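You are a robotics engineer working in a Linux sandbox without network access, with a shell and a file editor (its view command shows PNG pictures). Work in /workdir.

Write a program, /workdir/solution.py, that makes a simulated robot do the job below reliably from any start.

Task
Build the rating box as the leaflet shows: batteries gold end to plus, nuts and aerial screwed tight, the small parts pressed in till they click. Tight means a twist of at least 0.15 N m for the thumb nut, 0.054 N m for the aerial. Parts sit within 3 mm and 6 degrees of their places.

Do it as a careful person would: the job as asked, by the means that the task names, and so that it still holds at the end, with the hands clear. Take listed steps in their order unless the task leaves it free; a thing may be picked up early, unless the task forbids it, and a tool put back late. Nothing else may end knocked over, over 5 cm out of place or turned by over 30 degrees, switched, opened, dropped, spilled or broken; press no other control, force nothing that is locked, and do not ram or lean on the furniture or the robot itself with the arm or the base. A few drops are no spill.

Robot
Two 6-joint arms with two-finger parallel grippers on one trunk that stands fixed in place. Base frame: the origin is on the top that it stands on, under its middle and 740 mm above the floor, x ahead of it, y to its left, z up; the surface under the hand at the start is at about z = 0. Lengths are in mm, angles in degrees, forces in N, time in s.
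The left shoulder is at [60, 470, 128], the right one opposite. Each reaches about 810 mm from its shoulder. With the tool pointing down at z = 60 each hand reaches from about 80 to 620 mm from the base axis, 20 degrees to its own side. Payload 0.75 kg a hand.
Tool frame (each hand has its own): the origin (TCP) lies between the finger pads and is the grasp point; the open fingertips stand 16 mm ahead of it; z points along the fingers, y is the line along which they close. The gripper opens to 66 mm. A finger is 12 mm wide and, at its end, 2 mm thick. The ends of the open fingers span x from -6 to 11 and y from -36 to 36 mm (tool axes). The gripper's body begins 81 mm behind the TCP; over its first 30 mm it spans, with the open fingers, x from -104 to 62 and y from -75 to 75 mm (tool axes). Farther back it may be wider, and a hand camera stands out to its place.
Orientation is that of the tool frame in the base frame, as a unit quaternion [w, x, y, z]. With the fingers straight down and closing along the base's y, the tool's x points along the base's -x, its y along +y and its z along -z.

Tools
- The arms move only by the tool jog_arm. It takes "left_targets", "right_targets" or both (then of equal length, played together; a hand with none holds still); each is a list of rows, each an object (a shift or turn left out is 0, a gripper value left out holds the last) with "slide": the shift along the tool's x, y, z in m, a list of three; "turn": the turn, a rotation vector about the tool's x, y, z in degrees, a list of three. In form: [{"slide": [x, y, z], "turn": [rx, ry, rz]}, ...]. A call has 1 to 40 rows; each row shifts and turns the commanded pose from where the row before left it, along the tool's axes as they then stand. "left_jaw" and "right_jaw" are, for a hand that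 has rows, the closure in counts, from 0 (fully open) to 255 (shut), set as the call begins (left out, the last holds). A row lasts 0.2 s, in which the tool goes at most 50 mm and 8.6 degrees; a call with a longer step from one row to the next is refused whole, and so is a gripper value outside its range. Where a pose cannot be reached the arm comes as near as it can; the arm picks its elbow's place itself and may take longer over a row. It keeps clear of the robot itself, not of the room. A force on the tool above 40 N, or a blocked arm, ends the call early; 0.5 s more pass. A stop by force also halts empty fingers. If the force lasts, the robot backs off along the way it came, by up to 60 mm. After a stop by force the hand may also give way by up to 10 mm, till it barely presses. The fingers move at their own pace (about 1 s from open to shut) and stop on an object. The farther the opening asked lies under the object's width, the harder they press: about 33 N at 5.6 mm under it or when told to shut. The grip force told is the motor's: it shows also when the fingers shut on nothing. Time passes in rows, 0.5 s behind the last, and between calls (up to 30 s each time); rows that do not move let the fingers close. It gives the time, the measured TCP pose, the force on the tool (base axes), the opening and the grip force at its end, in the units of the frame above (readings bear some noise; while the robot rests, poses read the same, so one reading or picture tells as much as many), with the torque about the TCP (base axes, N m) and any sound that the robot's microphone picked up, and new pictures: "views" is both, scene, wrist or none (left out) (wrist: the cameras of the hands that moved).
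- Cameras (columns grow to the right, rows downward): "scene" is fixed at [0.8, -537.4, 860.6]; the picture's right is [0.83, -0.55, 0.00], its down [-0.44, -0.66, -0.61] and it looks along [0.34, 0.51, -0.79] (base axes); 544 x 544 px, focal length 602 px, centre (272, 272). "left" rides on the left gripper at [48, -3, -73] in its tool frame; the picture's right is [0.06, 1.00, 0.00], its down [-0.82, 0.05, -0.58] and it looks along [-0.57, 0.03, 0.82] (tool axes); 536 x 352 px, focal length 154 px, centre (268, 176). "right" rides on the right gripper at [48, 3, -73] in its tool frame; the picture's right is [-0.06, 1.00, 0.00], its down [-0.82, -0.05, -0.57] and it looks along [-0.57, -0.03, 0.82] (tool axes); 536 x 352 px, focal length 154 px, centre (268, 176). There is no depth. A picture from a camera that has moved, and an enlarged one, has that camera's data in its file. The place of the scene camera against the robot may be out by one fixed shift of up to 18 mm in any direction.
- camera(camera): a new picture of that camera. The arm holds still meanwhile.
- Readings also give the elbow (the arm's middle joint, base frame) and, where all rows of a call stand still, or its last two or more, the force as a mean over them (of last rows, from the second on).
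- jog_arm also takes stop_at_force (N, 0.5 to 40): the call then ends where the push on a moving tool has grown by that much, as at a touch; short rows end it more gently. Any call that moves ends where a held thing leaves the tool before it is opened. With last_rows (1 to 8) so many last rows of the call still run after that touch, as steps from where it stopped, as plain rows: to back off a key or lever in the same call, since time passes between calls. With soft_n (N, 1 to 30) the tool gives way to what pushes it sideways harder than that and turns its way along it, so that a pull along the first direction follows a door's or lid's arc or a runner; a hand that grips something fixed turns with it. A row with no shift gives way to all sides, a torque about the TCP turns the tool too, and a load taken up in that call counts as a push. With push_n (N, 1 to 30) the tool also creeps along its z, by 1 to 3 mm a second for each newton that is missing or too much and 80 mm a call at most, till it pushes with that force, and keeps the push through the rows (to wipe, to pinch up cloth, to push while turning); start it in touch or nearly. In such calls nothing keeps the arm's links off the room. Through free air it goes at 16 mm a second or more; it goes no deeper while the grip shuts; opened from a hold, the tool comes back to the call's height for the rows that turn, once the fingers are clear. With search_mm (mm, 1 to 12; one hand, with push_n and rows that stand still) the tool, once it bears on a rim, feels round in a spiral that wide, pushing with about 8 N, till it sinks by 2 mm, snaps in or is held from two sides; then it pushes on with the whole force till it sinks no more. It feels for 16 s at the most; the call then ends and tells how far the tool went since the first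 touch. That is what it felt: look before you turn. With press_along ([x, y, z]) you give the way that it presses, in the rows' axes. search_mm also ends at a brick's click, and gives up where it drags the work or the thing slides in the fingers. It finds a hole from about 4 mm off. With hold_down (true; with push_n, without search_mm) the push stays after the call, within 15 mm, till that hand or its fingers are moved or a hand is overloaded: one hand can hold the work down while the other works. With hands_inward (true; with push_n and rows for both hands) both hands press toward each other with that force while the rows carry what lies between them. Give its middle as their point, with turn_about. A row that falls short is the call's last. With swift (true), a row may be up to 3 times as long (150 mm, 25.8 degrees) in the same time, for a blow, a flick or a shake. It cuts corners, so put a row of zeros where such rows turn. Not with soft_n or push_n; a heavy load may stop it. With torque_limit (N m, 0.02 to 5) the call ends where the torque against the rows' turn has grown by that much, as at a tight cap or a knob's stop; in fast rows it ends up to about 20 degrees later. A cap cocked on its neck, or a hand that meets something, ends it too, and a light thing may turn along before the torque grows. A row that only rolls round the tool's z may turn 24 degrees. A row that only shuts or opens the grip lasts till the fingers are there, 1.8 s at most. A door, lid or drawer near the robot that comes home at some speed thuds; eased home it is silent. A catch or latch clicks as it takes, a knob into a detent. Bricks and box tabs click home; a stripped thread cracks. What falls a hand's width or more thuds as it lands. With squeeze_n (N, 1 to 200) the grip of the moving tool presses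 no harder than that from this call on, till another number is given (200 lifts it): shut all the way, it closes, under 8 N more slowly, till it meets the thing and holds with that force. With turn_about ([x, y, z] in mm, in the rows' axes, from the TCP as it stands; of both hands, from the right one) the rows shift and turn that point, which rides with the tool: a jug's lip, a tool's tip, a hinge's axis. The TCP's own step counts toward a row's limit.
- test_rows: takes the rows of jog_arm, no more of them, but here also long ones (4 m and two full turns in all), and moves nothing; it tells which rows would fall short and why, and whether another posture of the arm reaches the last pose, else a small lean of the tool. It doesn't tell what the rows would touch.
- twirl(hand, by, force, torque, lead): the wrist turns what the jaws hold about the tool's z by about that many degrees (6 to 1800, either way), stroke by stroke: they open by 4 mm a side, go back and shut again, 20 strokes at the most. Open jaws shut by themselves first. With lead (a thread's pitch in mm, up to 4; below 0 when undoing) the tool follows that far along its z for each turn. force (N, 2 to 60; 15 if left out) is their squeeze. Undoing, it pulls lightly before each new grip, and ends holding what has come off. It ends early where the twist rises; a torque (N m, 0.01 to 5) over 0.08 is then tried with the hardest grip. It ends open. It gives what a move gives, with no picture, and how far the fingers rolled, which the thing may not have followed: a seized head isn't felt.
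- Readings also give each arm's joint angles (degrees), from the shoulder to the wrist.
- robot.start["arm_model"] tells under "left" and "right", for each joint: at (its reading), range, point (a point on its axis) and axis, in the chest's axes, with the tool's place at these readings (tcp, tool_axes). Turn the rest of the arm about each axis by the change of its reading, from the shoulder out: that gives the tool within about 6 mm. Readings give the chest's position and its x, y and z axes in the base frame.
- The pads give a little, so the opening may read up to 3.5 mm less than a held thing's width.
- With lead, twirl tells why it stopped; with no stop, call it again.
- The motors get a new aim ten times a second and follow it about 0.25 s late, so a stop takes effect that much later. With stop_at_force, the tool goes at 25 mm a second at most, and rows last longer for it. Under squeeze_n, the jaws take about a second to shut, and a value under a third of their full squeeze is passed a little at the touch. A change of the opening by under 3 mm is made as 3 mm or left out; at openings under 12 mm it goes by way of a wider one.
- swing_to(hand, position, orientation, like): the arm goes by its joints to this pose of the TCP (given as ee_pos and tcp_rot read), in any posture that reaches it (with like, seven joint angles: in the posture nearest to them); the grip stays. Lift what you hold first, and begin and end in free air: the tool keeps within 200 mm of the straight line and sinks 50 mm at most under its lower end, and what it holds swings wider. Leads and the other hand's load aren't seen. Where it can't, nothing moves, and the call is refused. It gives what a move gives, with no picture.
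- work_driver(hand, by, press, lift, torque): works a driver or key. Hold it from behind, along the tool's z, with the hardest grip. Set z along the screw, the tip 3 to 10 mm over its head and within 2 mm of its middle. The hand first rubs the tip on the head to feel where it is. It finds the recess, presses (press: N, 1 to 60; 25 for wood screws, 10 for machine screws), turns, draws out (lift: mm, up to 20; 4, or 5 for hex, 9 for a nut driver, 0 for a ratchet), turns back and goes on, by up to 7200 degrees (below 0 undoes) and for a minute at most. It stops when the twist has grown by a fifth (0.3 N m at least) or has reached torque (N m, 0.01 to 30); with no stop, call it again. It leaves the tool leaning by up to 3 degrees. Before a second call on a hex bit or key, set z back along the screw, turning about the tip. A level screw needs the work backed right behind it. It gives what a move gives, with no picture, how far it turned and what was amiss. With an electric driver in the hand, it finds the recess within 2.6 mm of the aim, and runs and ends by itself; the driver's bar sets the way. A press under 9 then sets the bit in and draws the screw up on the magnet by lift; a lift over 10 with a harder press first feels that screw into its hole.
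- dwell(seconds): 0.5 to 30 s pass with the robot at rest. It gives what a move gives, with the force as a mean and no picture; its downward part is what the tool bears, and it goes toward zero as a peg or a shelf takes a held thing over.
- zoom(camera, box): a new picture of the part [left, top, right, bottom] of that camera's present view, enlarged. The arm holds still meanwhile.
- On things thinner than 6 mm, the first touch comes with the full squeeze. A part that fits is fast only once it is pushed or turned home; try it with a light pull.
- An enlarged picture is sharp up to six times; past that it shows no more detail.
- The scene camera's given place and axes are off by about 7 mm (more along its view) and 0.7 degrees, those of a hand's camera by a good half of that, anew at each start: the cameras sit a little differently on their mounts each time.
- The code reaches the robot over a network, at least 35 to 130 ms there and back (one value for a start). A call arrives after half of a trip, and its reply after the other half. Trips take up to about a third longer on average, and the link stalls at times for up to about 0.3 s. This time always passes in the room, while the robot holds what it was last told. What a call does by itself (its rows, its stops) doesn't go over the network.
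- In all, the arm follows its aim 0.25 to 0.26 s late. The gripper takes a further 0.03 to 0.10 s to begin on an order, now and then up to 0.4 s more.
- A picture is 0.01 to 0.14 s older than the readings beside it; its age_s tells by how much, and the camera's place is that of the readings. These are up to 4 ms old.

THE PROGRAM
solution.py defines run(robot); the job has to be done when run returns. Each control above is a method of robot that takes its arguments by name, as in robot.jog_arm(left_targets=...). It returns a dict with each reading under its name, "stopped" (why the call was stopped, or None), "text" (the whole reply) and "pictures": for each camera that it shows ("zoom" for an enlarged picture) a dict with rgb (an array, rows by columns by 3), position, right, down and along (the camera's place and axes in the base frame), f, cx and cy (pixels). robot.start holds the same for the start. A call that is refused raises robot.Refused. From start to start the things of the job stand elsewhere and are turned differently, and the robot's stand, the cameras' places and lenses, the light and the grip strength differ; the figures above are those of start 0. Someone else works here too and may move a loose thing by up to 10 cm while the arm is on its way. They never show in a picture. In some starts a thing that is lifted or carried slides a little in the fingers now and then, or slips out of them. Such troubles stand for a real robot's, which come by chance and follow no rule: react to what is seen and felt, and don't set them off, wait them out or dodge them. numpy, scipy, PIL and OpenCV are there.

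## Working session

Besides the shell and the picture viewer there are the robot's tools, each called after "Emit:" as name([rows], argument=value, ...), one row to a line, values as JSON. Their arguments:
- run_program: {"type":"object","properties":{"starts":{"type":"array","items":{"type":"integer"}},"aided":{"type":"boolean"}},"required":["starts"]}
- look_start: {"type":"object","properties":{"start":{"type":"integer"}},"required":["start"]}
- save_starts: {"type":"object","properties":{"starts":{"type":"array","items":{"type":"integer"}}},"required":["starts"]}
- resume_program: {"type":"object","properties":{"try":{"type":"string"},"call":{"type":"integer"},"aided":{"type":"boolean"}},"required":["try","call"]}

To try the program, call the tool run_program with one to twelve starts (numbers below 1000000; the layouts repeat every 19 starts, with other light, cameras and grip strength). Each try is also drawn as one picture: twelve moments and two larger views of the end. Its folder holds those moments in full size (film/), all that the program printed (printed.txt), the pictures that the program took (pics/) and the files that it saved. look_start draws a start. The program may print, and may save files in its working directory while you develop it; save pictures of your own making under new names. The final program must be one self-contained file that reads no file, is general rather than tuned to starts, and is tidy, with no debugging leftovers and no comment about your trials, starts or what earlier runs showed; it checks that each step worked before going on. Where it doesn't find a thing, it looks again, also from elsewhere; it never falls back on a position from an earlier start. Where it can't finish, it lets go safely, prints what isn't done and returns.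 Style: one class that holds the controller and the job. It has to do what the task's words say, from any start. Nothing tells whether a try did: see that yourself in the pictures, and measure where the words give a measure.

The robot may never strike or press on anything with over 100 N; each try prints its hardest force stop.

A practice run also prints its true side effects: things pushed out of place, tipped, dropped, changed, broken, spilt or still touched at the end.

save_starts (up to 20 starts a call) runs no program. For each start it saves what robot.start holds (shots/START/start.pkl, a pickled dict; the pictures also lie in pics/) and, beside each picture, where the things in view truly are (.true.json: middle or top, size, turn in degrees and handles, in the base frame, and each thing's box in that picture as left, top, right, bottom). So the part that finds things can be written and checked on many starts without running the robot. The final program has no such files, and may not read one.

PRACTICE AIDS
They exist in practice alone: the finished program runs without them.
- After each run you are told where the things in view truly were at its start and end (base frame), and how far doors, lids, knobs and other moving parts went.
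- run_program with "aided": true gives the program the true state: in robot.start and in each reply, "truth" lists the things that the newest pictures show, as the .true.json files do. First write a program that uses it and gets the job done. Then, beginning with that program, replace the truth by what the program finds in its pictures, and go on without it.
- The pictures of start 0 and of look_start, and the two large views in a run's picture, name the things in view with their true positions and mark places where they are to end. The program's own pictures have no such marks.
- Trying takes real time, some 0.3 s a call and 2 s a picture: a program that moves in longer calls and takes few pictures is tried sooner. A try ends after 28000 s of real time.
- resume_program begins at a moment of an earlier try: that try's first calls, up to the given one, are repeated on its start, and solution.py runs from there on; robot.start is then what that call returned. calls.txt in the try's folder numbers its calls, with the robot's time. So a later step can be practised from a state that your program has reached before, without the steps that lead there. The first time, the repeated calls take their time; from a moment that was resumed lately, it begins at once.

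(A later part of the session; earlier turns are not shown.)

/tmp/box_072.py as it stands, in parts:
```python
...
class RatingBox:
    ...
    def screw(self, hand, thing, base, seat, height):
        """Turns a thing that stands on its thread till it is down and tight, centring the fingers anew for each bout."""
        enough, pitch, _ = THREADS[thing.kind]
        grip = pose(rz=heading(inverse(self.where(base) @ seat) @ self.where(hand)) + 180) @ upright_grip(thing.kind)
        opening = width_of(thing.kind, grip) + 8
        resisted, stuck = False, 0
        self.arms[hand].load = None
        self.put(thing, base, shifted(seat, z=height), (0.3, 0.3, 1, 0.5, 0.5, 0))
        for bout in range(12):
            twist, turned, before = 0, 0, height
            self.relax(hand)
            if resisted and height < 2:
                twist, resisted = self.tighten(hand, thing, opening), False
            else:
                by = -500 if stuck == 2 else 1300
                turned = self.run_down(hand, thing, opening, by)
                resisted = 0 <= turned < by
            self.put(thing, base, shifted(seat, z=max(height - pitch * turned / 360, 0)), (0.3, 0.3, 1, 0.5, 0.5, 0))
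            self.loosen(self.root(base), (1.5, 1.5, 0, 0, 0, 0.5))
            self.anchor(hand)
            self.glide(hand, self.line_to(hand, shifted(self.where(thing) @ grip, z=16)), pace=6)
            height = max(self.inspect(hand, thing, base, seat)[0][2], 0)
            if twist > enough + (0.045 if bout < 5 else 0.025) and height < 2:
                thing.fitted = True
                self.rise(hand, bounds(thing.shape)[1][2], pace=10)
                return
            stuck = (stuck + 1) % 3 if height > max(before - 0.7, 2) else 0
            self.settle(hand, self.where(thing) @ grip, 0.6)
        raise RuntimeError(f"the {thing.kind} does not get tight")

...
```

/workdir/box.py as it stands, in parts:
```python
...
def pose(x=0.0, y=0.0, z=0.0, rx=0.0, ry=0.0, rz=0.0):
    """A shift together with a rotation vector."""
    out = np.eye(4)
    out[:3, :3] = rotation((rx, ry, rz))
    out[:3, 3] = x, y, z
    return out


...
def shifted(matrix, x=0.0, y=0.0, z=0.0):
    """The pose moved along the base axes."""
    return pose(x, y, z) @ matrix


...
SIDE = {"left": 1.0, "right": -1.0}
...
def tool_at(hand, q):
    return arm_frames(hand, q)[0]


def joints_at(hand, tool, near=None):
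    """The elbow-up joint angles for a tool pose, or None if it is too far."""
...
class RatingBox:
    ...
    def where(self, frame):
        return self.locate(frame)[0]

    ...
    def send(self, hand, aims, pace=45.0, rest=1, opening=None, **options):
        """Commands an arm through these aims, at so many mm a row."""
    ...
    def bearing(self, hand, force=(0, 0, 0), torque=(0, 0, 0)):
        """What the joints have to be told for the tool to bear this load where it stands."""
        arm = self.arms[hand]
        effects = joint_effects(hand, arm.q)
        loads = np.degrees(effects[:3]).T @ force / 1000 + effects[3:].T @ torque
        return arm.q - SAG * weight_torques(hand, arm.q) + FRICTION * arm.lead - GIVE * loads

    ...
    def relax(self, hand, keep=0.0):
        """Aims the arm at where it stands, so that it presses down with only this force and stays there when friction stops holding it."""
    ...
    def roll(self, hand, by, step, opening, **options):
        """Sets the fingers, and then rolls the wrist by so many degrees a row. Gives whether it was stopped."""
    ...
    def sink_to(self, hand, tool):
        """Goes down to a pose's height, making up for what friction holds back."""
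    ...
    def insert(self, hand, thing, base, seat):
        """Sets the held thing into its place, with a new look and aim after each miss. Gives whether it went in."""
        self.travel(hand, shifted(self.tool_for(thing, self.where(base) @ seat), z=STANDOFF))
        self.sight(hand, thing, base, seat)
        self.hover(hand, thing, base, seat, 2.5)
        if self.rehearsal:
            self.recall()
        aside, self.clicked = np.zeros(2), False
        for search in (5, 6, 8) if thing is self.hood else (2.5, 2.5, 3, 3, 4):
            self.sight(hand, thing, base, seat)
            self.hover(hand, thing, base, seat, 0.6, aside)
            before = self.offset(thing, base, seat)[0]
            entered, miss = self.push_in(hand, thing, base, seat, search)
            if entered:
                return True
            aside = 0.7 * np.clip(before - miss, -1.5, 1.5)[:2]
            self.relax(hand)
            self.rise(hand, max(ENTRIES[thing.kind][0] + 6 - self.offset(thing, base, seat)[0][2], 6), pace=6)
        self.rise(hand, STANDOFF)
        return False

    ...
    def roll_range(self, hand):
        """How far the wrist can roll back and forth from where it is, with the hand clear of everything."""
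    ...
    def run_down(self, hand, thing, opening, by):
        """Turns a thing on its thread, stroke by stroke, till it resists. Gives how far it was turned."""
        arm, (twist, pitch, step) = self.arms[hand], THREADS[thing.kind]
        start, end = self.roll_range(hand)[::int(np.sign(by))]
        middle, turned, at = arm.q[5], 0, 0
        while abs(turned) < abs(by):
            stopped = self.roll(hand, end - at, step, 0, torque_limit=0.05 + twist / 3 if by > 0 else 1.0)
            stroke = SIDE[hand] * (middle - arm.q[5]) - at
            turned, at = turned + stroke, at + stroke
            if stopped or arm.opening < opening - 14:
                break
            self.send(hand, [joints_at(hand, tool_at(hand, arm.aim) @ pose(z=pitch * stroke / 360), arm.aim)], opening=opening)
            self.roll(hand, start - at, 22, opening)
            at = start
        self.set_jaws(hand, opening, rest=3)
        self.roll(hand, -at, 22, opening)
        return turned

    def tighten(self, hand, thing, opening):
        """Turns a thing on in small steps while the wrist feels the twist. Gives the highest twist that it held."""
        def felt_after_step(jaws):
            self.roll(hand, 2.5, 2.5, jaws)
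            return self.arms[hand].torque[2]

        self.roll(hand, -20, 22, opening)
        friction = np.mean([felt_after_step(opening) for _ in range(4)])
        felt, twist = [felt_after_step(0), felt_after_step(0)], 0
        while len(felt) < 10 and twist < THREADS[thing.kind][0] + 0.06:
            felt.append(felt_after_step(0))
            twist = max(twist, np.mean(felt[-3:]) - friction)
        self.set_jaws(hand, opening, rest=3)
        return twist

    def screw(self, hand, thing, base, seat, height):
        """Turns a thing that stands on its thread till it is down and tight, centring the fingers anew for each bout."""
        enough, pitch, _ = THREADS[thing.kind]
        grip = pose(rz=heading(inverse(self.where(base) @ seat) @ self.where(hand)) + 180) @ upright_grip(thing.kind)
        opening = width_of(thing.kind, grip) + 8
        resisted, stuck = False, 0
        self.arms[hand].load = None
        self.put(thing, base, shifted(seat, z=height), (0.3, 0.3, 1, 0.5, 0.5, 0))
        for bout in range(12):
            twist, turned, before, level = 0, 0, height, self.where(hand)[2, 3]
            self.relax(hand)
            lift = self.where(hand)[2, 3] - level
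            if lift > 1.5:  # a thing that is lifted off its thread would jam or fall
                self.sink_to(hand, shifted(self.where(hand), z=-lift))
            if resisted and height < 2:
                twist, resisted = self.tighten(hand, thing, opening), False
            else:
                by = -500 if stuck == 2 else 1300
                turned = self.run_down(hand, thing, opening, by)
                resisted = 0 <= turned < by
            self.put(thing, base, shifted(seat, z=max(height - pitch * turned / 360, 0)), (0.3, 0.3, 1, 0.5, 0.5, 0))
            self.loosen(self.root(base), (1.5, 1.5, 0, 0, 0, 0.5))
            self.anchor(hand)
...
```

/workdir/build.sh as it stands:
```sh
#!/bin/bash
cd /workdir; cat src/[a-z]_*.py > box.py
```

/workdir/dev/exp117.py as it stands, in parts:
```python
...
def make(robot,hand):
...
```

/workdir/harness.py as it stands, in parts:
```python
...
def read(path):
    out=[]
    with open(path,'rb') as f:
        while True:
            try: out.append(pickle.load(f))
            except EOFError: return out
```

Emit:
resume_program(try="077_start117", call=694, aided=true)

```text
start 117: the program ran to its end; ended at 1630 s after 7 calls; force stops 0; side effects: none; picture: runs/083_start117/film.png
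truly, at the start (base frame, mm): rating box chassis middle [315.0, 88.0, 33.0], turned -88.0 degrees; circuit board middle [178.0, 341.0, 22.0], turned -75.0 degrees; rating box hood middle [408.0, -7.0, 28.0], turned -92.0 degrees; battery middle [430.0, 322.0, 15.0], turned -77.0 degrees; battery middle [479.0, 334.0, 15.0], turned -77.0 degrees; radio module middle [266.0, 311.0, 8.0], turned 0.0 degrees; buzzer middle [258.0, -146.0, 8.0], turned -137.0 degrees; thumb nut middle [310.0, -130.0, 9.0], turned 48.0 degrees; thumb nut middle [160.0, 122.0, 9.0], turned 67.0 degrees; red push button middle [140.0, -239.0, 12.0], turned -126.0 degrees; orange push button middle [473.0, -240.0, 12.0], turned 63.0 degrees; yellow push button middle [385.0, -293.0, 12.0], turned 105.0 degrees; green push button middle [220.0, 68.0, 12.0], turned -22.0 degrees; blue push button middle [135.0, -46.0, 12.0], turned 28.0 degrees; volume knob middle [133.0, -169.0, 9.0], turned -47.0 degrees; lamp lens middle [149.0, 61.0, 10.0], turned 150.0 degrees
truly, at the end (base frame, mm): rating box chassis middle [312.0, 89.0, 33.0], turned -87.0 degrees; rating box hood middle [311.0, 89.0, 37.0], turned -87.0 degrees; thumb nut middle [319.0, -63.0, 62.0], turned 4.0 degrees; thumb nut middle [305.0, 241.0, 62.0], turned 55.0 degrees; red push button middle [312.0, 163.0, 54.0], turned 142.0 degrees; orange push button middle [314.0, 128.0, 54.0], turned -155.0 degrees; yellow push button middle [315.0, 93.0, 54.0], turned 93.0 degrees; green push button middle [317.0, 58.0, 54.0], turned -20.0 degrees; blue push button middle [318.0, 23.0, 54.0], turned 15.0 degrees; volume knob middle [310.0, 202.0, 62.0], turned -45.0 degrees; lamp lens middle [320.0, -9.0, 58.0], turned -43.0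 degrees; aerial middle [321.0, -33.0, 93.0], turned 74.0 degrees; aerial holder middle [316.0, -221.0, 6.0], turned -109.0 degrees; board rest middle [178.0, 341.0, 9.0], turned -75.0 degrees; module holder middle [205.0, 200.0, 6.0], turned -90.0 degrees; rating box leaflet middle [610.0, 32.0, 133.0], turned -85.0 degrees
q [58.6 32.4 68.6 -0.2 78.8  0.9] [324.1, -37.8, 92.9] [-0.2  0.2  5. ]
VARIANT 1 (0, -8, 1)
2 slide [ 6.8 -4.3 -1. ] turn [ 0. -0. -0.] -> [324.0, -38.2, 92.7] F [7.3, 11.2, 6.6] Tz -0.04 op 13.6 None None [('chassis', [312.0, 90.0, 33.0], 0, -87.0), ('aerial', [321.0, -33.0, 93.0], 0, -178.0)]
21 slide [0 0 0] turn [  0.   0. 110.] -> [323.8, -40.2, 91.9] F [4.2, 7.3, 0.1] Tz 0.04 op 13.6 None None [('chassis', [312.0, 89.0, 33.0], 0, -87.0), ('aerial', [321.0, -33.0, 93.0], 0, 73.0)]
4 slide [ -1.2   1.  -12.3] turn [-2.2  0.8 -0.9] -> [323.2, -40.7, 92.0] F [5.5, 11.7, -2.8] Tz 0.0 op 13.6 None None [('chassis', [312.0, 89.0, 33.0], 0, -87.0), ('aerial', [320.0, -33.0, 93.0], 0, 73.0)]
4 slide [ 8.1  5.8 -2.1] turn [-1.8  0.9 -0.5] -> [323.6, -40.7, 91.6] F [1.6, 2.5, -0.6] Tz 0.0 op 14.0 None None [('chassis', [312.0, 89.0, 33.0], 0, -87.0), ('aerial', [321.0, -33.0, 93.0], 0, 74.0)]
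2 slide [0 0 0] turn [0 0 0] -> [324.8, -39.2, 93.4] F [2.7, 3.2, -0.3] Tz -0.04 op 22.8 None None [('chassis', [312.0, 89.0, 33.0], 0, -87.0), ('aerial', [321.0, -33.0, 93.0], 0, 74.0)]
12 slide [0 0 0] turn [   0.    0. -220.] -> [323.8, -39.8, 94.3] F [1.1, 1.5, -0.6] Tz -0.02 op 22.8 None None [('chassis', [312.0, 89.0, 33.0], 0, -87.0), ('aerial', [321.0, -33.0, 93.0], 0, 74.0)]
```

```bash
cd /workdir && python - <<'E'
p='src/h_handle.py'
s=open(p).read()
def rep(a,b):
    global s
    assert s.count(a)==1,a
    s=s.replace(a,b)
rep("""            twist, turned, before, level = 0, 0, height, self.where(hand)[2, 3]
            self.relax(hand)
            lift = self.where(hand)[2, 3] - level
            if lift > 1.5:  # a thing that is lifted off its thread would jam or fall
                self.sink_to(hand, shifted(self.where(hand), z=-lift))
""","""            twist, turned, before = 0, 0, height
""")
rep("""        start, end = self.roll_range(hand)[::int(np.sign(by))]
        middle, turned, at = arm.q[5], 0, 0
""","""        just_set = arm.opening < opening - 4
        self.relax(hand, 10 * just_set)  # till its thread has caught, the thing has to be held down
        start, end = self.roll_range(hand)[::int(np.sign(by))]
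        middle, turned, at = arm.q[5], 0, 0
""")
rep("""            stroke = SIDE[hand] * (middle - arm.q[5]) - at
""","""            if just_set and not turned:
                self.relax(hand, 3)
            stroke = SIDE[hand] * (middle - arm.q[5]) - at
""")
rep("""        self.roll(hand, -20, 22, opening)
""","""        self.relax(hand)
        self.roll(hand, -20, 22, opening)
""")
open(p,'w').write(s)
E
./build.sh; diff box.py /tmp/box_072.py; echo 0 > dev/counter && cat > solution.py <<'E'
import sys; sys.path[:0]=['/workdir/dev']
from exp117 import *
def run(robot):
    n=int(open('/workdir/dev/counter').read()); open('/workdir/dev/counter','w').write(str(n+1))
    err=[(0,0,0),(0,0,7),(6,6,-6)][n]
    h='right'; b=make(robot,h); a=b.arms[h]; print('VARIANT',err)
    b.robot.look=False
    old=a.aim; b.send(h,[joints_at(h,shifted(tool_at(h,a.aim),*err),a.aim)]); a.aim=old
    b.robot.look=True
    print(b.run_down('right',SimpleNamespace(kind='aerial'),23,200))
E
```

```text
2135,2136d2134
<         just_set = arm.opening < opening - 4
<         self.relax(hand, 10 * just_set)  # till its thread has caught, the thing has to be held down
2141,2142d2138
<             if just_set and not turned:
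<                 self.relax(hand, 3)
2160d2155
<         self.relax(hand)
2179a2175
>             self.relax(hand)
```

Emit:
resume_program(try="077_start117", call=694, aided=true)

```text
start 117: the program ran to its end; ended at 1648 s after 14 calls; force stops 0; side effects: none; picture: runs/084_start117/film.png
truly, at the start (base frame, mm): rating box chassis middle [315.0, 88.0, 33.0], turned -88.0 degrees; circuit board middle [178.0, 341.0, 22.0], turned -75.0 degrees; rating box hood middle [408.0, -7.0, 28.0], turned -92.0 degrees; battery middle [430.0, 322.0, 15.0], turned -77.0 degrees; battery middle [479.0, 334.0, 15.0], turned -77.0 degrees; radio module middle [266.0, 311.0, 8.0], turned 0.0 degrees; buzzer middle [258.0, -146.0, 8.0], turned -137.0 degrees; thumb nut middle [310.0, -130.0, 9.0], turned 48.0 degrees; thumb nut middle [160.0, 122.0, 9.0], turned 67.0 degrees; red push button middle [140.0, -239.0, 12.0], turned -126.0 degrees; orange push button middle [473.0, -240.0, 12.0], turned 63.0 degrees; yellow push button middle [385.0, -293.0, 12.0], turned 105.0 degrees; green push button middle [220.0, 68.0, 12.0], turned -22.0 degrees; blue push button middle [135.0, -46.0, 12.0], turned 28.0 degrees; volume knob middle [133.0, -169.0, 9.0], turned -47.0 degrees; lamp lens middle [149.0, 61.0, 10.0], turned 150.0 degrees
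truly, at the end (base frame, mm): rating box chassis middle [312.0, 90.0, 33.0], turned -87.0 degrees; rating box hood middle [312.0, 89.0, 37.0], turned -87.0 degrees; thumb nut middle [319.0, -62.0, 62.0], turned 4.0 degrees; thumb nut middle [305.0, 242.0, 62.0], turned 55.0 degrees; red push button middle [312.0, 163.0, 54.0], turned 142.0 degrees; orange push button middle [314.0, 128.0, 54.0], turned -155.0 degrees; yellow push button middle [315.0, 93.0, 54.0], turned 93.0 degrees; green push button middle [317.0, 58.0, 54.0], turned -20.0 degrees; blue push button middle [319.0, 23.0, 54.0], turned 15.0 degrees; volume knob middle [310.0, 202.0, 62.0], turned -45.0 degrees; lamp lens middle [320.0, -9.0, 58.0], turned -43.0 degrees; aerial middle [321.0, -33.0, 93.0], turned -148.0 degrees; aerial holder middle [316.0, -221.0, 6.0], turned -109.0 degrees; board rest middle [178.0, 341.0, 9.0], turned -75.0 degrees; module holder middle [205.0, 200.0, 6.0], turned -90.0 degrees; rating box leaflet middle [610.0, 32.0, 133.0], turned -85.0 degrees
[312.0, 90.0, 33.0], 0, -87.0), ('aerial', [321.0, -32.0, 93.0], 0, -178.0)]
3 slide [ 0.6 -0.  -1.8] turn [-0. -0. -0.] -> [324.1, -37.8, 92.9] F [1.3, 2.4, 5.2] Tz -0.02 op 13.6 None None [('chassis', [312.0, 90.0, 33.0], 0, -87.0), ('aerial', [321.0, -32.0, 93.0], 0, -178.0)]
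21 slide [0 0 0] turn [  0.   0. 110.] -> [324.5, -40.0, 92.1] F [1.1, 0.4, 7.3] Tz 0.02 op 13.6 None None [('chassis', [312.0, 90.0, 33.0], 0, -87.0), ('aerial', [321.0, -33.0, 93.0], 0, 73.0)]
3 slide [-1.7  1.  -7.2] turn [-0.5  0.  -0.8] -> [324.5, -39.9, 92.2] F [1.6, 1.1, -5.2] Tz -0.04 op 13.6 None None [('chassis', [312.0, 90.0, 33.0], 0, -87.0), ('aerial', [321.0, -33.0, 93.0], 0, 73.0)]
3 slide [-3.9 -0.9  8.9] turn [ 0.9 -0.5  0.3] -> [324.5, -39.9, 92.1] F [0.4, 3.7, 7.9] Tz -0.02 op 13.6 None None [('chassis', [312.0, 90.0, 33.0], 0, -87.0), ('aerial', [321.0, -33.0, 93.0], 0, 73.0)]
3 slide [ 6.8  1.3 -6.4] turn [-1.   0.6 -0.5] -> [324.5, -40.0, 92.2] F [0.3, 1.0, 1.8] Tz 0.02 op 13.6 None None [('chassis', [312.0, 90.0, 33.0], 0, -87.0), ('aerial', [321.0, -33.0, 93.0], 0, 73.0)]
2 slide [-0.   0.   0.3] turn [-0. -0.  0.] -> [324.8, -39.3, 91.9] F [1.2, 0.9, 0.3] Tz 0.0 op 23.4 None None [('chassis', [312.0, 90.0, 33.0], 0, -87.0), ('aerial', [321.0, -33.0, 93.0], 0, 73.0)]
12 slide [0 0 0] turn [   0.     0.  -218.6] -> [324.2, -40.2, 92.1] F [0.6, -0.3, -0.6] Tz 0.02 op 23.4 None None [('chassis', [312.0, 90.0, 33.0], 0, -87.0), ('aerial', [321.0, -33.0, 93.0], 0, 73.0)]
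39 slide [0 0 0] turn [  0.   0. 220.] -> [323.0, -38.5, 91.5] F [0.9, 2.4, 0.7] Tz 0.05 op 13.6 None None [('chassis', [312.0, 90.0, 33.0], 0, -87.0), ('aerial', [321.0, -33.0, 93.0], 0, -148.0)]
2 slide [-0.  -0.   0.6] turn [-0. -0.  0.] -> [323.1, -38.2, 91.4] F [0.4, 1.2, -0.2] Tz 0.04 op 23.4 None None [('chassis', [312.0, 90.0, 33.0], 0, -87.0), ('aerial', [321.0, -33.0, 93.0], 0, -148.0)]
12 slide [0 0 0] turn [   0.     0.  -219.8] -> [322.6, -38.8, 91.0] F [-1.0, -0.7, -0.3] Tz -0.01 op 23.4 None None [('chassis', [312.0, 90.0, 33.0], 0, -87.0), ('aerial', [321.0, -33.0, 93.0], 0, -148.0)]
3 slide [0 0 0] turn [0 0 0] -> [322.7, -38.8, 91.0] F [-0.9, -0.3, 0.0] Tz -0.03 op 23.4 None None [('chassis', [312.0, 90.0, 33.0], 0, -87.0), ('aerial', [321.0, -33.0, 93.0], 0, -148.0)]
7 slide [0 0 0] turn [  0.   0. 110.] -> [322.2, -39.5, 91.1] F [0.1, -1.0, 0.5] Tz 0.0 op 23.4 None None [('chassis', [312.0, 90.0, 33.0], 0, -87.0), ('aerial', [321.0, -33.0, 93.0], 0, -148.0)]
328.4156629761235
```

Emit:
resume_program(try="077_start117", call=694, aided=true)

```text
start 117: the program ran to its end; ended at 1649 s after 13 calls; force stops 0; side effects: none; picture: runs/085_start117/film.png
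truly, at the start (base frame, mm): rating box chassis middle [315.0, 88.0, 33.0], turned -88.0 degrees; circuit board middle [178.0, 341.0, 22.0], turned -75.0 degrees; rating box hood middle [408.0, -7.0, 28.0], turned -92.0 degrees; battery middle [430.0, 322.0, 15.0], turned -77.0 degrees; battery middle [479.0, 334.0, 15.0], turned -77.0 degrees; radio module middle [266.0, 311.0, 8.0], turned 0.0 degrees; buzzer middle [258.0, -146.0, 8.0], turned -137.0 degrees; thumb nut middle [310.0, -130.0, 9.0], turned 48.0 degrees; thumb nut middle [160.0, 122.0, 9.0], turned 67.0 degrees; red push button middle [140.0, -239.0, 12.0], turned -126.0 degrees; orange push button middle [473.0, -240.0, 12.0], turned 63.0 degrees; yellow push button middle [385.0, -293.0, 12.0], turned 105.0 degrees; green push button middle [220.0, 68.0, 12.0], turned -22.0 degrees; blue push button middle [135.0, -46.0, 12.0], turned 28.0 degrees; volume knob middle [133.0, -169.0, 9.0], turned -47.0 degrees; lamp lens middle [149.0, 61.0, 10.0], turned 150.0 degrees
truly, at the end (base frame, mm): rating box chassis middle [312.0, 89.0, 33.0], turned -87.0 degrees; rating box hood middle [312.0, 89.0, 37.0], turned -87.0 degrees; thumb nut middle [319.0, -63.0, 62.0], turned 4.0 degrees; thumb nut middle [305.0, 241.0, 62.0], turned 55.0 degrees; red push button middle [312.0, 163.0, 54.0], turned 142.0 degrees; orange push button middle [314.0, 128.0, 54.0], turned -155.0 degrees; yellow push button middle [315.0, 93.0, 54.0], turned 93.0 degrees; green push button middle [317.0, 58.0, 54.0], turned -20.0 degrees; blue push button middle [318.0, 23.0, 54.0], turned 15.0 degrees; volume knob middle [310.0, 202.0, 62.0], turned -45.0 degrees; lamp lens middle [320.0, -9.0, 58.0], turned -43.0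 degrees; aerial middle [321.0, -33.0, 93.0], turned -146.0 degrees; aerial holder middle [316.0, -221.0, 6.0], turned -109.0 degrees; board rest middle [178.0, 341.0, 9.0], turned -75.0 degrees; module holder middle [205.0, 200.0, 6.0], turned -90.0 degrees; rating box leaflet middle [610.0, 32.0, 133.0], turned -85.0 degrees
-0.2 78.8  0.9] [324.1, -37.8, 92.9] [-0.2  0.2  5. ]
VARIANT (0, 0, 7)
2 slide [-0. -0. -7.] turn [ 0. -0.  0.] -> [323.9, -38.2, 93.0] F [2.2, 1.6, -0.1] Tz -0.02 op 13.6 None None [('chassis', [312.0, 90.0, 33.0], 0, -87.0), ('aerial', [321.0, -33.0, 94.0], 0, -178.0)]
3 slide [ 1.  -0.1 -1.9] turn [ 0.   0.2 -0. ] -> [323.9, -38.2, 93.2] F [2.0, 3.9, -1.3] Tz -0.01 op 13.6 None None [('chassis', [312.0, 90.0, 33.0], 0, -87.0), ('aerial', [321.0, -33.0, 94.0], 0, -178.0)]
4 slide [ 0.8  1.2 10.9] turn [-0.   0.8 -0.1] -> [323.9, -38.2, 92.9] F [1.3, 1.2, 7.0] Tz -0.02 op 13.6 None None [('chassis', [312.0, 90.0, 33.0], 0, -87.0), ('aerial', [321.0, -33.0, 94.0], 0, -178.0)]
21 slide [0 0 0] turn [  0.   0. 110.] -> [324.2, -39.9, 92.4] F [-0.1, 0.5, 4.7] Tz 0.04 op 13.6 None None [('chassis', [312.0, 90.0, 33.0], 0, -87.0), ('aerial', [321.0, -33.0, 93.0], 0, 73.0)]
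3 slide [-1.3  1.2 -7.2] turn [-0.3 -0.  -0.5] -> [324.3, -39.9, 92.5] F [0.7, 2.2, -1.8] Tz -0.08 op 13.6 None None [('chassis', [312.0, 90.0, 33.0], 0, -87.0), ('aerial', [321.0, -33.0, 93.0], 0, 73.0)]
2 slide [0.  0.  0.3] turn [-0.  0. -0.] -> [323.0, -42.2, 92.4] F [-1.5, -2.5, 0.0] Tz -0.03 op 23.4 None None [('chassis', [312.0, 90.0, 33.0], 0, -87.0), ('aerial', [321.0, -33.0, 93.0], 0, 73.0)]
12 slide [0 0 0] turn [   0.     0.  -219.6] -> [322.9, -42.1, 92.2] F [-0.5, -1.6, -0.2] Tz -0.02 op 23.4 None None [('chassis', [312.0, 90.0, 33.0], 0, -87.0), ('aerial', [321.0, -33.0, 93.0], 0, 73.0)]
39 slide [0 0 0] turn [  0.   0. 220.] -> [323.7, -39.9, 91.7] F [2.3, 1.8, 2.7] Tz 0.08 op 13.6 None None [('chassis', [312.0, 89.0, 33.0], 0, -87.0), ('aerial', [321.0, -33.0, 93.0], 0, -146.0)]
2 slide [-0.   0.   0.6] turn [-0. -0.  0.] -> [323.0, -40.1, 90.9] F [0.5, 2.1, 1.2] Tz 0.04 op 23.4 None None [('chassis', [312.0, 89.0, 33.0], 0, -87.0), ('aerial', [321.0, -33.0, 93.0], 0, -146.0)]
12 slide [0 0 0] turn [   0.     0.  -219.2] -> [323.2, -41.0, 91.0] F [0.4, 1.1, -0.2] Tz 0.0 op 23.4 None None [('chassis', [312.0, 89.0, 33.0], 0, -87.0), ('aerial', [321.0, -33.0, 93.0], 0, -146.0)]
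3 slide [0 0 0] turn [0 0 0] -> [323.4, -40.7, 90.8] F [0.4, 1.5, 0.3] Tz -0.02 op 23.4 None None [('chassis', [312.0, 89.0, 33.0], 0, -87.0), ('aerial', [321.0, -33.0, 93.0], 0, -146.0)]
7 slide [0 0 0] turn [  0.   0. 110.] -> [322.5, -42.3, 90.9] F [-1.9, -2.1, -0.3] Tz -0.02 op 23.4 None None [('chassis', [312.0, 89.0, 33.0], 0, -87.0), ('aerial', [321.0, -33.0, 93.0], 0, -146.0)]
328.7486714749295
```

Emit:
resume_program(try="077_start117", call=694, aided=true)

```text
start 117: the program ran to its end; ended at 1637 s after 11 calls; force stops 0; side effects: rating aerial is still touched; picture: runs/086_start117/film.png
truly, at the start (base frame, mm): rating box chassis middle [315.0, 88.0, 33.0], turned -88.0 degrees; circuit board middle [178.0, 341.0, 22.0], turned -75.0 degrees; rating box hood middle [408.0, -7.0, 28.0], turned -92.0 degrees; battery middle [430.0, 322.0, 15.0], turned -77.0 degrees; battery middle [479.0, 334.0, 15.0], turned -77.0 degrees; radio module middle [266.0, 311.0, 8.0], turned 0.0 degrees; buzzer middle [258.0, -146.0, 8.0], turned -137.0 degrees; thumb nut middle [310.0, -130.0, 9.0], turned 48.0 degrees; thumb nut middle [160.0, 122.0, 9.0], turned 67.0 degrees; red push button middle [140.0, -239.0, 12.0], turned -126.0 degrees; orange push button middle [473.0, -240.0, 12.0], turned 63.0 degrees; yellow push button middle [385.0, -293.0, 12.0], turned 105.0 degrees; green push button middle [220.0, 68.0, 12.0], turned -22.0 degrees; blue push button middle [135.0, -46.0, 12.0], turned 28.0 degrees; volume knob middle [133.0, -169.0, 9.0], turned -47.0 degrees; lamp lens middle [149.0, 61.0, 10.0], turned 150.0 degrees
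truly, at the end (base frame, mm): rating box chassis middle [310.0, 87.0, 33.0], turned -88.0 degrees; rating box hood middle [309.0, 87.0, 37.0], turned -88.0 degrees; thumb nut middle [315.0, -65.0, 62.0], turned 4.0 degrees; thumb nut middle [305.0, 239.0, 62.0], turned 54.0 degrees; red push button middle [311.0, 161.0, 54.0], turned 141.0 degrees; orange push button middle [312.0, 126.0, 54.0], turned -156.0 degrees; yellow push button middle [313.0, 91.0, 54.0], turned 93.0 degrees; green push button middle [314.0, 56.0, 54.0], turned -21.0 degrees; blue push button middle [315.0, 21.0, 54.0], turned 14.0 degrees; volume knob middle [310.0, 200.0, 62.0], turned -46.0 degrees; lamp lens middle [316.0, -11.0, 58.0], turned -44.0 degrees; aerial middle [317.0, -35.0, 93.0], turned 120.0 degrees; aerial holder middle [316.0, -221.0, 6.0], turned -109.0 degrees; board rest middle [178.0, 341.0, 9.0], turned -75.0 degrees; module holder middle [205.0, 200.0, 6.0], turned -90.0 degrees; rating box leaflet middle [610.0, 32.0, 133.0], turned -85.0 degrees
q [58.6 32.4 68.6 -0.2 78.8  0.9] [324.1, -37.8, 92.9] [-0.2  0.2  5. ]
VARIANT (6, 6, -6)
2 slide [-8.3 -1.9  6. ] turn [0. 0. 0.] -> [324.2, -37.4, 92.9] F [-7.4, -13.9, 15.4] Tz -0.05 op 13.6 None None [('chassis', [312.0, 90.0, 33.0], 0, -87.0), ('aerial', [321.0, -32.0, 93.0], 0, -178.0)]
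3 slide [ 0.3  0.1 -1.9] turn [ 0.   0.9 -0.1] -> [324.4, -37.1, 92.8] F [-8.3, -13.8, 12.3] Tz -0.03 op 13.6 None None [('chassis', [312.0, 90.0, 33.0], 0, -87.0), ('aerial', [321.0, -32.0, 93.0], 0, -177.0)]
4 slide [11.  -0.7  4. ] turn [0.  2.8 0.1] -> [324.5, -37.3, 92.8] F [1.1, 3.7, 11.4] Tz 0.0 op 13.6 None None [('chassis', [312.0, 90.0, 33.0], 0, -87.0), ('aerial', [321.0, -32.0, 93.0], 0, -177.0)]
21 slide [0 0 0] turn [  0.   0. 110.] -> [324.8, -39.6, 92.6] F [-1.4, -0.8, 10.2] Tz 0.04 op 13.6 None None [('chassis', [312.0, 90.0, 33.0], 0, -87.0), ('aerial', [321.0, -32.0, 93.0], 0, 73.0)]
3 slide [-2.1  0.2 -7.7] turn [-0.2  0.2 -0.4] -> [324.9, -39.7, 92.6] F [0.0, 2.7, 2.5] Tz -0.05 op 13.6 None None [('chassis', [312.0, 90.0, 33.0], 0, -87.0), ('aerial', [321.0, -32.0, 93.0], 0, 74.0)]
2 slide [-0.   0.   0.3] turn [-0.  0.  0.] -> [325.3, -44.1, 90.0] F [0.1, 0.7, 1.1] Tz -0.02 op 23.4 None None [('chassis', [312.0, 90.0, 33.0], 0, -87.0), ('aerial', [321.0, -32.0, 93.0], 0, 74.0)]
12 slide [0 0 0] turn [   0.     0.  -219.3] -> [329.1, -45.0, 88.8] F [2.4, 2.1, -1.1] Tz -0.07 op 24.1 None None [('chassis', [312.0, 90.0, 33.0], 0, -87.0), ('aerial', [321.0, -33.0, 93.0], 0, 180.0)]
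39 slide [0 0 0] turn [  0.   0. 220.] -> [322.9, -47.0, 88.4] F [0.0, -0.6, 1.1] Tz -0.04 op 11.9 stopped in row 13 (right hand): the torque grew by the amount asked; the commanded pose is now the measured one None [('chassis', [310.0, 87.0, 33.0], 0, -88.0), ('aerial', [317.0, -35.0, 93.0], 0, 125.0)]
3 slide [0 0 0] turn [0 0 0] -> [323.0, -46.7, 88.4] F [0.4, 0.9, 0.0] Tz -0.02 op 22.8 None None [('chassis', [310.0, 87.0, 33.0], 0, -88.0), ('aerial', [317.0, -35.0, 93.0], 0, 125.0)]
5 slide [0 0 0] turn [ 0.   0.  54.2] -> [321.8, -46.8, 88.6] F [-1.3, -0.9, 0.3] Tz 0.02 op 23.1 None None [('chassis', [310.0, 87.0, 33.0], 0, -88.0), ('aerial', [317.0, -35.0, 93.0], 0, 120.0)]
165.04017004237795
```

```bash
cd /workdir && cat > dev/side.py <<'E'
import glob,re,sys,numpy as np
num=lambda s:[float(x) for x in re.findall(r'-?\d+\.?\d*',s)]
R={}
for f in sorted(glob.glob(f'/workdir/runs/{sys.argv[1]}/log.txt')):
    kind=None; push=None
    for l in open(f):
        if ' STEP ' in l: kind=l.split()[-1]
        if 'PUSH' in l and ' F ' in l: push=('search' in l,num(l.split(' F ')[1].split(']')[0]))
        if 'RUNDOWN' in l and push and kind in('nut','aerial'): R.setdefault((kind,push[0]),[]).append(push[1]); push=None
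for k,v in R.items():
    v=np.array(v); print(k,len(v),'side',np.percentile(np.hypot(v[:,0],v[:,1]),[10,50,90,100]).round(1),'down',np.percentile(v[:,2],[0,10,50,90,100]).round(1))
E
python dev/side.py '0[4-7]*'; grep -h RUNDOWN runs/05[27]*/log.txt runs/07[01]*/log.txt | grep drift | awk '{print $3}' | sort -n | awk '{b=int($1/200)*200; c[b]++} END{for(k in c) print k,c[k]}' | sort -n | tr '\n' ';'
```

```text
('aerial', False) 39 side [0.8 1.7 2.4 3. ] down [0.5 1.  2.8 4.9 6.5]
('nut', False) 71 side [0.6 1.6 2.4 4.4] down [-2.8  0.1  1.5  3.5  8.3]
('nut', True) 12 side [0.6 1.1 4.5 5.7] down [-2.5 -0.4  2.3  6.9  9.1]
('aerial', True) 3 side [1.3 2.1 3.6 4. ] down [ 6.7  7.2  9.2 10.3 10.6]
0 10;200 1;600 19;800 33;1000 25;1200 3;1400 51;
```

```bash
cd /workdir && python - <<'E'
p='src/h_handle.py'
s=open(p).read()
def rep(a,b):
    global s
    assert s.count(a)==1,a
    s=s.replace(a,b)
rep("""        just_set = arm.opening < opening - 4
        self.relax(hand, 10 * just_set)  # till its thread has caught, the thing has to be held down
""","""        push = 10 * (arm.opening < opening - 4)  # a thing that was only just set on is held down till its thread has caught
        self.relax(hand, push)
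""")
rep("""            if just_set and not turned:
                self.relax(hand, 3)
""","")
rep("""                break
            self.send(hand, [joints_at(hand, tool_at(hand, arm.aim) @ pose(z=pitch""","""                break
            if push:
                self.send(hand, [arm.aim + self.bearing(hand) - self.bearing(hand, (0, 0, push))], pace=10)
                push = 0
            self.send(hand, [joints_at(hand, tool_at(hand, arm.aim) @ pose(z=pitch""")
open(p,'w').write(s)
E
./build.sh; diff box.py /tmp/box_072.py; echo 0 > dev/counter; sed -n '/def run_down/,/def tighten/p' box.py
```

```text
2135,2136d2134
<         push = 10 * (arm.opening < opening - 4)  # a thing that was only just set on is held down till its thread has caught
<         self.relax(hand, push)
2145,2147d2142
<             if push:
<                 self.send(hand, [arm.aim + self.bearing(hand) - self.bearing(hand, (0, 0, push))], pace=10)
<                 push = 0
2161d2155
<         self.relax(hand)
2180a2175
>             self.relax(hand)
    def run_down(self, hand, thing, opening, by):
        """Turns a thing on its thread, stroke by stroke, till it resists. Gives how far it was turned."""
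        arm, (twist, pitch, step) = self.arms[hand], THREADS[thing.kind]
        push = 10 * (arm.opening < opening - 4)  # a thing that was only just set on is held down till its thread has caught
        self.relax(hand, push)
        start, end = self.roll_range(hand)[::int(np.sign(by))]
        middle, turned, at = arm.q[5], 0, 0
        while abs(turned) < abs(by):
            stopped = self.roll(hand, end - at, step, 0, torque_limit=0.05 + twist / 3 if by > 0 else 1.0)
            stroke = SIDE[hand] * (middle - arm.q[5]) - at
            turned, at = turned + stroke, at + stroke
            if stopped or arm.opening < opening - 14:
                break
            if push:
                self.send(hand, [arm.aim + self.bearing(hand) - self.bearing(hand, (0, 0, push))], pace=10)
                push = 0
            self.send(hand, [joints_at(hand, tool_at(hand, arm.aim) @ pose(z=pitch * stroke / 360), arm.aim)], opening=opening)
            self.roll(hand, start - at, 22, opening)
            at = start
        self.set_jaws(hand, opening, rest=3)
        self.roll(hand, -at, 22, opening)
        return turned

    def tighten(self, hand, thing, opening):
```

Emit:
resume_program(try="077_start117", call=694, aided=true)

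```text
start 117: the program ran to its end; ended at 1649 s after 12 calls; force stops 0; side effects: none; picture: runs/087_start117/film.png
truly, at the start (base frame, mm): rating box chassis middle [315.0, 88.0, 33.0], turned -88.0 degrees; circuit board middle [178.0, 341.0, 22.0], turned -75.0 degrees; rating box hood middle [408.0, -7.0, 28.0], turned -92.0 degrees; battery middle [430.0, 322.0, 15.0], turned -77.0 degrees; battery middle [479.0, 334.0, 15.0], turned -77.0 degrees; radio module middle [266.0, 311.0, 8.0], turned 0.0 degrees; buzzer middle [258.0, -146.0, 8.0], turned -137.0 degrees; thumb nut middle [310.0, -130.0, 9.0], turned 48.0 degrees; thumb nut middle [160.0, 122.0, 9.0], turned 67.0 degrees; red push button middle [140.0, -239.0, 12.0], turned -126.0 degrees; orange push button middle [473.0, -240.0, 12.0], turned 63.0 degrees; yellow push button middle [385.0, -293.0, 12.0], turned 105.0 degrees; green push button middle [220.0, 68.0, 12.0], turned -22.0 degrees; blue push button middle [135.0, -46.0, 12.0], turned 28.0 degrees; volume knob middle [133.0, -169.0, 9.0], turned -47.0 degrees; lamp lens middle [149.0, 61.0, 10.0], turned 150.0 degrees
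truly, at the end (base frame, mm): rating box chassis middle [312.0, 90.0, 33.0], turned -87.0 degrees; rating box hood middle [312.0, 89.0, 37.0], turned -87.0 degrees; thumb nut middle [319.0, -62.0, 62.0], turned 4.0 degrees; thumb nut middle [305.0, 242.0, 62.0], turned 55.0 degrees; red push button middle [312.0, 163.0, 54.0], turned 142.0 degrees; orange push button middle [314.0, 128.0, 54.0], turned -155.0 degrees; yellow push button middle [316.0, 93.0, 54.0], turned 93.0 degrees; green push button middle [317.0, 58.0, 54.0], turned -20.0 degrees; blue push button middle [319.0, 23.0, 54.0], turned 15.0 degrees; volume knob middle [310.0, 202.0, 62.0], turned -45.0 degrees; lamp lens middle [320.0, -8.0, 58.0], turned -43.0 degrees; aerial middle [321.0, -32.0, 93.0], turned -148.0 degrees; aerial holder middle [316.0, -221.0, 6.0], turned -109.0 degrees; board rest middle [178.0, 341.0, 9.0], turned -75.0 degrees; module holder middle [205.0, 200.0, 6.0], turned -90.0 degrees; rating box leaflet middle [610.0, 32.0, 133.0], turned -85.0 degrees
q [58.6 32.4 68.6 -0.2 78.8  0.9] [324.1, -37.8, 92.9] [-0.2  0.2  5. ]
VARIANT (0, 0, 0)
2 slide [0. 0. 0.] turn [ 0.  0. -0.] -> [324.1, -37.8, 92.9] F [1.4, 0.2, 6.2] Tz 0.0 op 13.6 None None [('chassis', [312.0, 90.0, 33.0], 0, -87.0), ('aerial', [321.0, -32.0, 93.0], 0, -178.0)]
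3 slide [ 0.6 -0.  -1.8] turn [-0. -0. -0.] -> [324.1, -37.8, 92.9] F [1.3, 2.4, 5.2] Tz -0.02 op 13.6 None None [('chassis', [312.0, 90.0, 33.0], 0, -87.0), ('aerial', [321.0, -32.0, 93.0], 0, -178.0)]
21 slide [0 0 0] turn [  0.   0. 110.] -> [324.5, -40.0, 92.1] F [1.1, 0.4, 7.3] Tz 0.02 op 13.6 None None [('chassis', [312.0, 90.0, 33.0], 0, -87.0), ('aerial', [321.0, -33.0, 93.0], 0, 73.0)]
3 slide [  1.5   4.  -11.8] turn [-1.6  0.6  0. ] -> [324.5, -39.9, 92.2] F [-0.1, -2.0, -4.7] Tz 0.01 op 13.6 None None [('chassis', [312.0, 90.0, 33.0], 0, -87.0), ('aerial', [321.0, -33.0, 93.0], 0, 72.0)]
2 slide [-0.  -0.   0.3] turn [-0.  0. -0.] -> [324.6, -39.7, 92.5] F [-0.2, -1.2, -0.4] Tz 0.02 op 23.4 None None [('chassis', [312.0, 90.0, 33.0], 0, -87.0), ('aerial', [321.0, -32.0, 93.0], 0, 72.0)]
12 slide [0 0 0] turn [   0.     0.  -219.1] -> [324.9, -38.7, 95.0] F [-1.4, -1.4, -0.1] Tz -0.02 op 23.4 None None [('chassis', [312.0, 90.0, 33.0], 0, -87.0), ('aerial', [321.0, -32.0, 93.0], 0, 72.0)]
39 slide [0 0 0] turn [  0.   0. 220.] -> [323.0, -38.2, 94.6] F [-0.6, -0.5, -0.2] Tz 0.07 op 13.6 None None [('chassis', [312.0, 90.0, 33.0], 0, -87.0), ('aerial', [321.0, -33.0, 93.0], 0, -148.0)]
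2 slide [-0.  -0.   0.6] turn [ 0. -0. -0.] -> [323.5, -37.3, 95.6] F [0.1, -0.4, 0.1] Tz 0.02 op 23.4 None None [('chassis', [312.0, 90.0, 33.0], 0, -87.0), ('aerial', [321.0, -32.0, 93.0], 0, -148.0)]
13 slide [0 0 0] turn [   0.     0.  -220.1] -> [324.5, -37.1, 95.2] F [0.0, 0.5, 0.2] Tz -0.02 op 23.4 None None [('chassis', [312.0, 90.0, 33.0], 0, -87.0), ('aerial', [321.0, -32.0, 93.0], 0, -148.0)]
3 slide [0 0 0] turn [0 0 0] -> [324.4, -37.1, 95.2] F [0.6, 1.1, 0.0] Tz -0.02 op 23.4 None None [('chassis', [312.0, 90.0, 33.0], 0, -87.0), ('aerial', [321.0, -32.0, 93.0], 0, -148.0)]
7 slide [0 0 0] turn [  0.   0. 110.] -> [324.5, -36.7, 95.4] F [1.6, 2.0, -0.1] Tz 0.01 op 23.4 None None [('chassis', [312.0, 90.0, 33.0], 0, -87.0), ('aerial', [321.0, -32.0, 93.0], 0, -148.0)]
329.27698551467506
```

Emit:
resume_program(try="077_start117", call=694, aided=true)

```text
start 117: the program ran to its end; ended at 1647 s after 13 calls; force stops 0; side effects: none; picture: runs/088_start117/film.png
truly, at the start (base frame, mm): rating box chassis middle [315.0, 88.0, 33.0], turned -88.0 degrees; circuit board middle [178.0, 341.0, 22.0], turned -75.0 degrees; rating box hood middle [408.0, -7.0, 28.0], turned -92.0 degrees; battery middle [430.0, 322.0, 15.0], turned -77.0 degrees; battery middle [479.0, 334.0, 15.0], turned -77.0 degrees; radio module middle [266.0, 311.0, 8.0], turned 0.0 degrees; buzzer middle [258.0, -146.0, 8.0], turned -137.0 degrees; thumb nut middle [310.0, -130.0, 9.0], turned 48.0 degrees; thumb nut middle [160.0, 122.0, 9.0], turned 67.0 degrees; red push button middle [140.0, -239.0, 12.0], turned -126.0 degrees; orange push button middle [473.0, -240.0, 12.0], turned 63.0 degrees; yellow push button middle [385.0, -293.0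, 12.0], turned 105.0 degrees; green push button middle [220.0, 68.0, 12.0], turned -22.0 degrees; blue push button middle [135.0, -46.0, 12.0], turned 28.0 degrees; volume knob middle [133.0, -169.0, 9.0], turned -47.0 degrees; lamp lens middle [149.0, 61.0, 10.0], turned 150.0 degrees
truly, at the end (base frame, mm): rating box chassis middle [312.0, 90.0, 33.0], turned -87.0 degrees; rating box hood middle [312.0, 89.0, 37.0], turned -87.0 degrees; thumb nut middle [319.0, -62.0, 62.0], turned 4.0 degrees; thumb nut middle [305.0, 241.0, 62.0], turned 55.0 degrees; red push button middle [312.0, 163.0, 54.0], turned 142.0 degrees; orange push button middle [314.0, 128.0, 54.0], turned -155.0 degrees; yellow push button middle [315.0, 93.0, 54.0], turned 93.0 degrees; green push button middle [317.0, 58.0, 54.0], turned -20.0 degrees; blue push button middle [319.0, 23.0, 54.0], turned 15.0 degrees; volume knob middle [310.0, 202.0, 62.0], turned -45.0 degrees; lamp lens middle [320.0, -9.0, 58.0], turned -43.0 degrees; aerial middle [321.0, -33.0, 93.0], turned -147.0 degrees; aerial holder middle [316.0, -221.0, 6.0], turned -109.0 degrees; board rest middle [178.0, 341.0, 9.0], turned -75.0 degrees; module holder middle [205.0, 200.0, 6.0], turned -90.0 degrees; rating box leaflet middle [610.0, 32.0, 133.0], turned -85.0 degrees
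.2 78.8  0.9] [324.1, -37.8, 92.9] [-0.2  0.2  5. ]
VARIANT (0, 0, 7)
2 slide [-0. -0. -7.] turn [ 0. -0.  0.] -> [323.9, -38.2, 93.1] F [2.2, 1.6, -0.2] Tz -0.02 op 13.6 None None [('chassis', [312.0, 90.0, 33.0], 0, -87.0), ('aerial', [321.0, -33.0, 94.0], 0, -178.0)]
3 slide [ 1.  -0.1 -2. ] turn [ 0.   0.2 -0. ] -> [323.9, -38.2, 93.2] F [2.1, 3.9, -1.3] Tz -0.01 op 13.6 None None [('chassis', [312.0, 90.0, 33.0], 0, -87.0), ('aerial', [321.0, -33.0, 94.0], 0, -178.0)]
4 slide [ 0.7  0.9 10.9] turn [-0.   0.8 -0.1] -> [323.9, -38.2, 92.9] F [1.3, 1.2, 7.0] Tz -0.02 op 13.6 None None [('chassis', [312.0, 90.0, 33.0], 0, -87.0), ('aerial', [321.0, -33.0, 94.0], 0, -178.0)]
21 slide [0 0 0] turn [  0.   0. 110.] -> [324.2, -39.9, 92.4] F [0.8, 0.6, 10.1] Tz 0.05 op 13.6 None None [('chassis', [312.0, 90.0, 33.0], 0, -87.0), ('aerial', [321.0, -33.0, 93.0], 0, 73.0)]
3 slide [  1.4   3.8 -11.8] turn [-1.6  0.6  0. ] -> [324.3, -39.9, 92.4] F [0.1, 0.4, 0.0] Tz -0.01 op 13.6 None None [('chassis', [312.0, 90.0, 33.0], 0, -87.0), ('aerial', [321.0, -33.0, 93.0], 0, 73.0)]
2 slide [0.  0.  0.3] turn [-0.  0.  0.] -> [324.7, -39.1, 92.6] F [0.3, 0.8, 0.5] Tz 0.02 op 23.4 None None [('chassis', [312.0, 90.0, 33.0], 0, -87.0), ('aerial', [321.0, -33.0, 93.0], 0, 73.0)]
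12 slide [0 0 0] turn [   0.     0.  -219.3] -> [324.2, -38.9, 93.3] F [0.6, 0.1, 0.0] Tz -0.04 op 23.4 None None [('chassis', [312.0, 90.0, 33.0], 0, -87.0), ('aerial', [321.0, -33.0, 93.0], 0, 73.0)]
39 slide [0 0 0] turn [  0.   0. 220.] -> [323.0, -38.5, 92.7] F [0.5, -0.5, -0.8] Tz 0.08 op 13.6 None None [('chassis', [312.0, 90.0, 33.0], 0, -87.0), ('aerial', [321.0, -33.0, 93.0], 0, -147.0)]
2 slide [0.  0.  0.6] turn [-0.  0. -0.] -> [322.6, -39.0, 92.7] F [-1.4, -1.2, 0.1] Tz 0.04 op 23.4 None None [('chassis', [312.0, 90.0, 33.0], 0, -87.0), ('aerial', [321.0, -33.0, 93.0], 0, -147.0)]
13 slide [0 0 0] turn [   0.     0.  -220.3] -> [323.1, -37.6, 93.1] F [-0.2, 0.3, -0.8] Tz 0.01 op 23.4 None None [('chassis', [312.0, 90.0, 33.0], 0, -87.0), ('aerial', [321.0, -33.0, 93.0], 0, -147.0)]
3 slide [0 0 0] turn [0 0 0] -> [322.9, -37.5, 93.2] F [-0.4, 0.4, -0.3] Tz -0.01 op 23.4 None None [('chassis', [312.0, 90.0, 33.0], 0, -87.0), ('aerial', [321.0, -33.0, 93.0], 0, -147.0)]
7 slide [0 0 0] turn [  0.   0. 110.] -> [322.4, -38.2, 93.3] F [-1.3, -1.1, -0.3] Tz -0.02 op 23.4 None None [('chassis', [312.0, 90.0, 33.0], 0, -87.0), ('aerial', [321.0, -33.0, 93.0], 0, -147.0)]
329.64212899692905
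```

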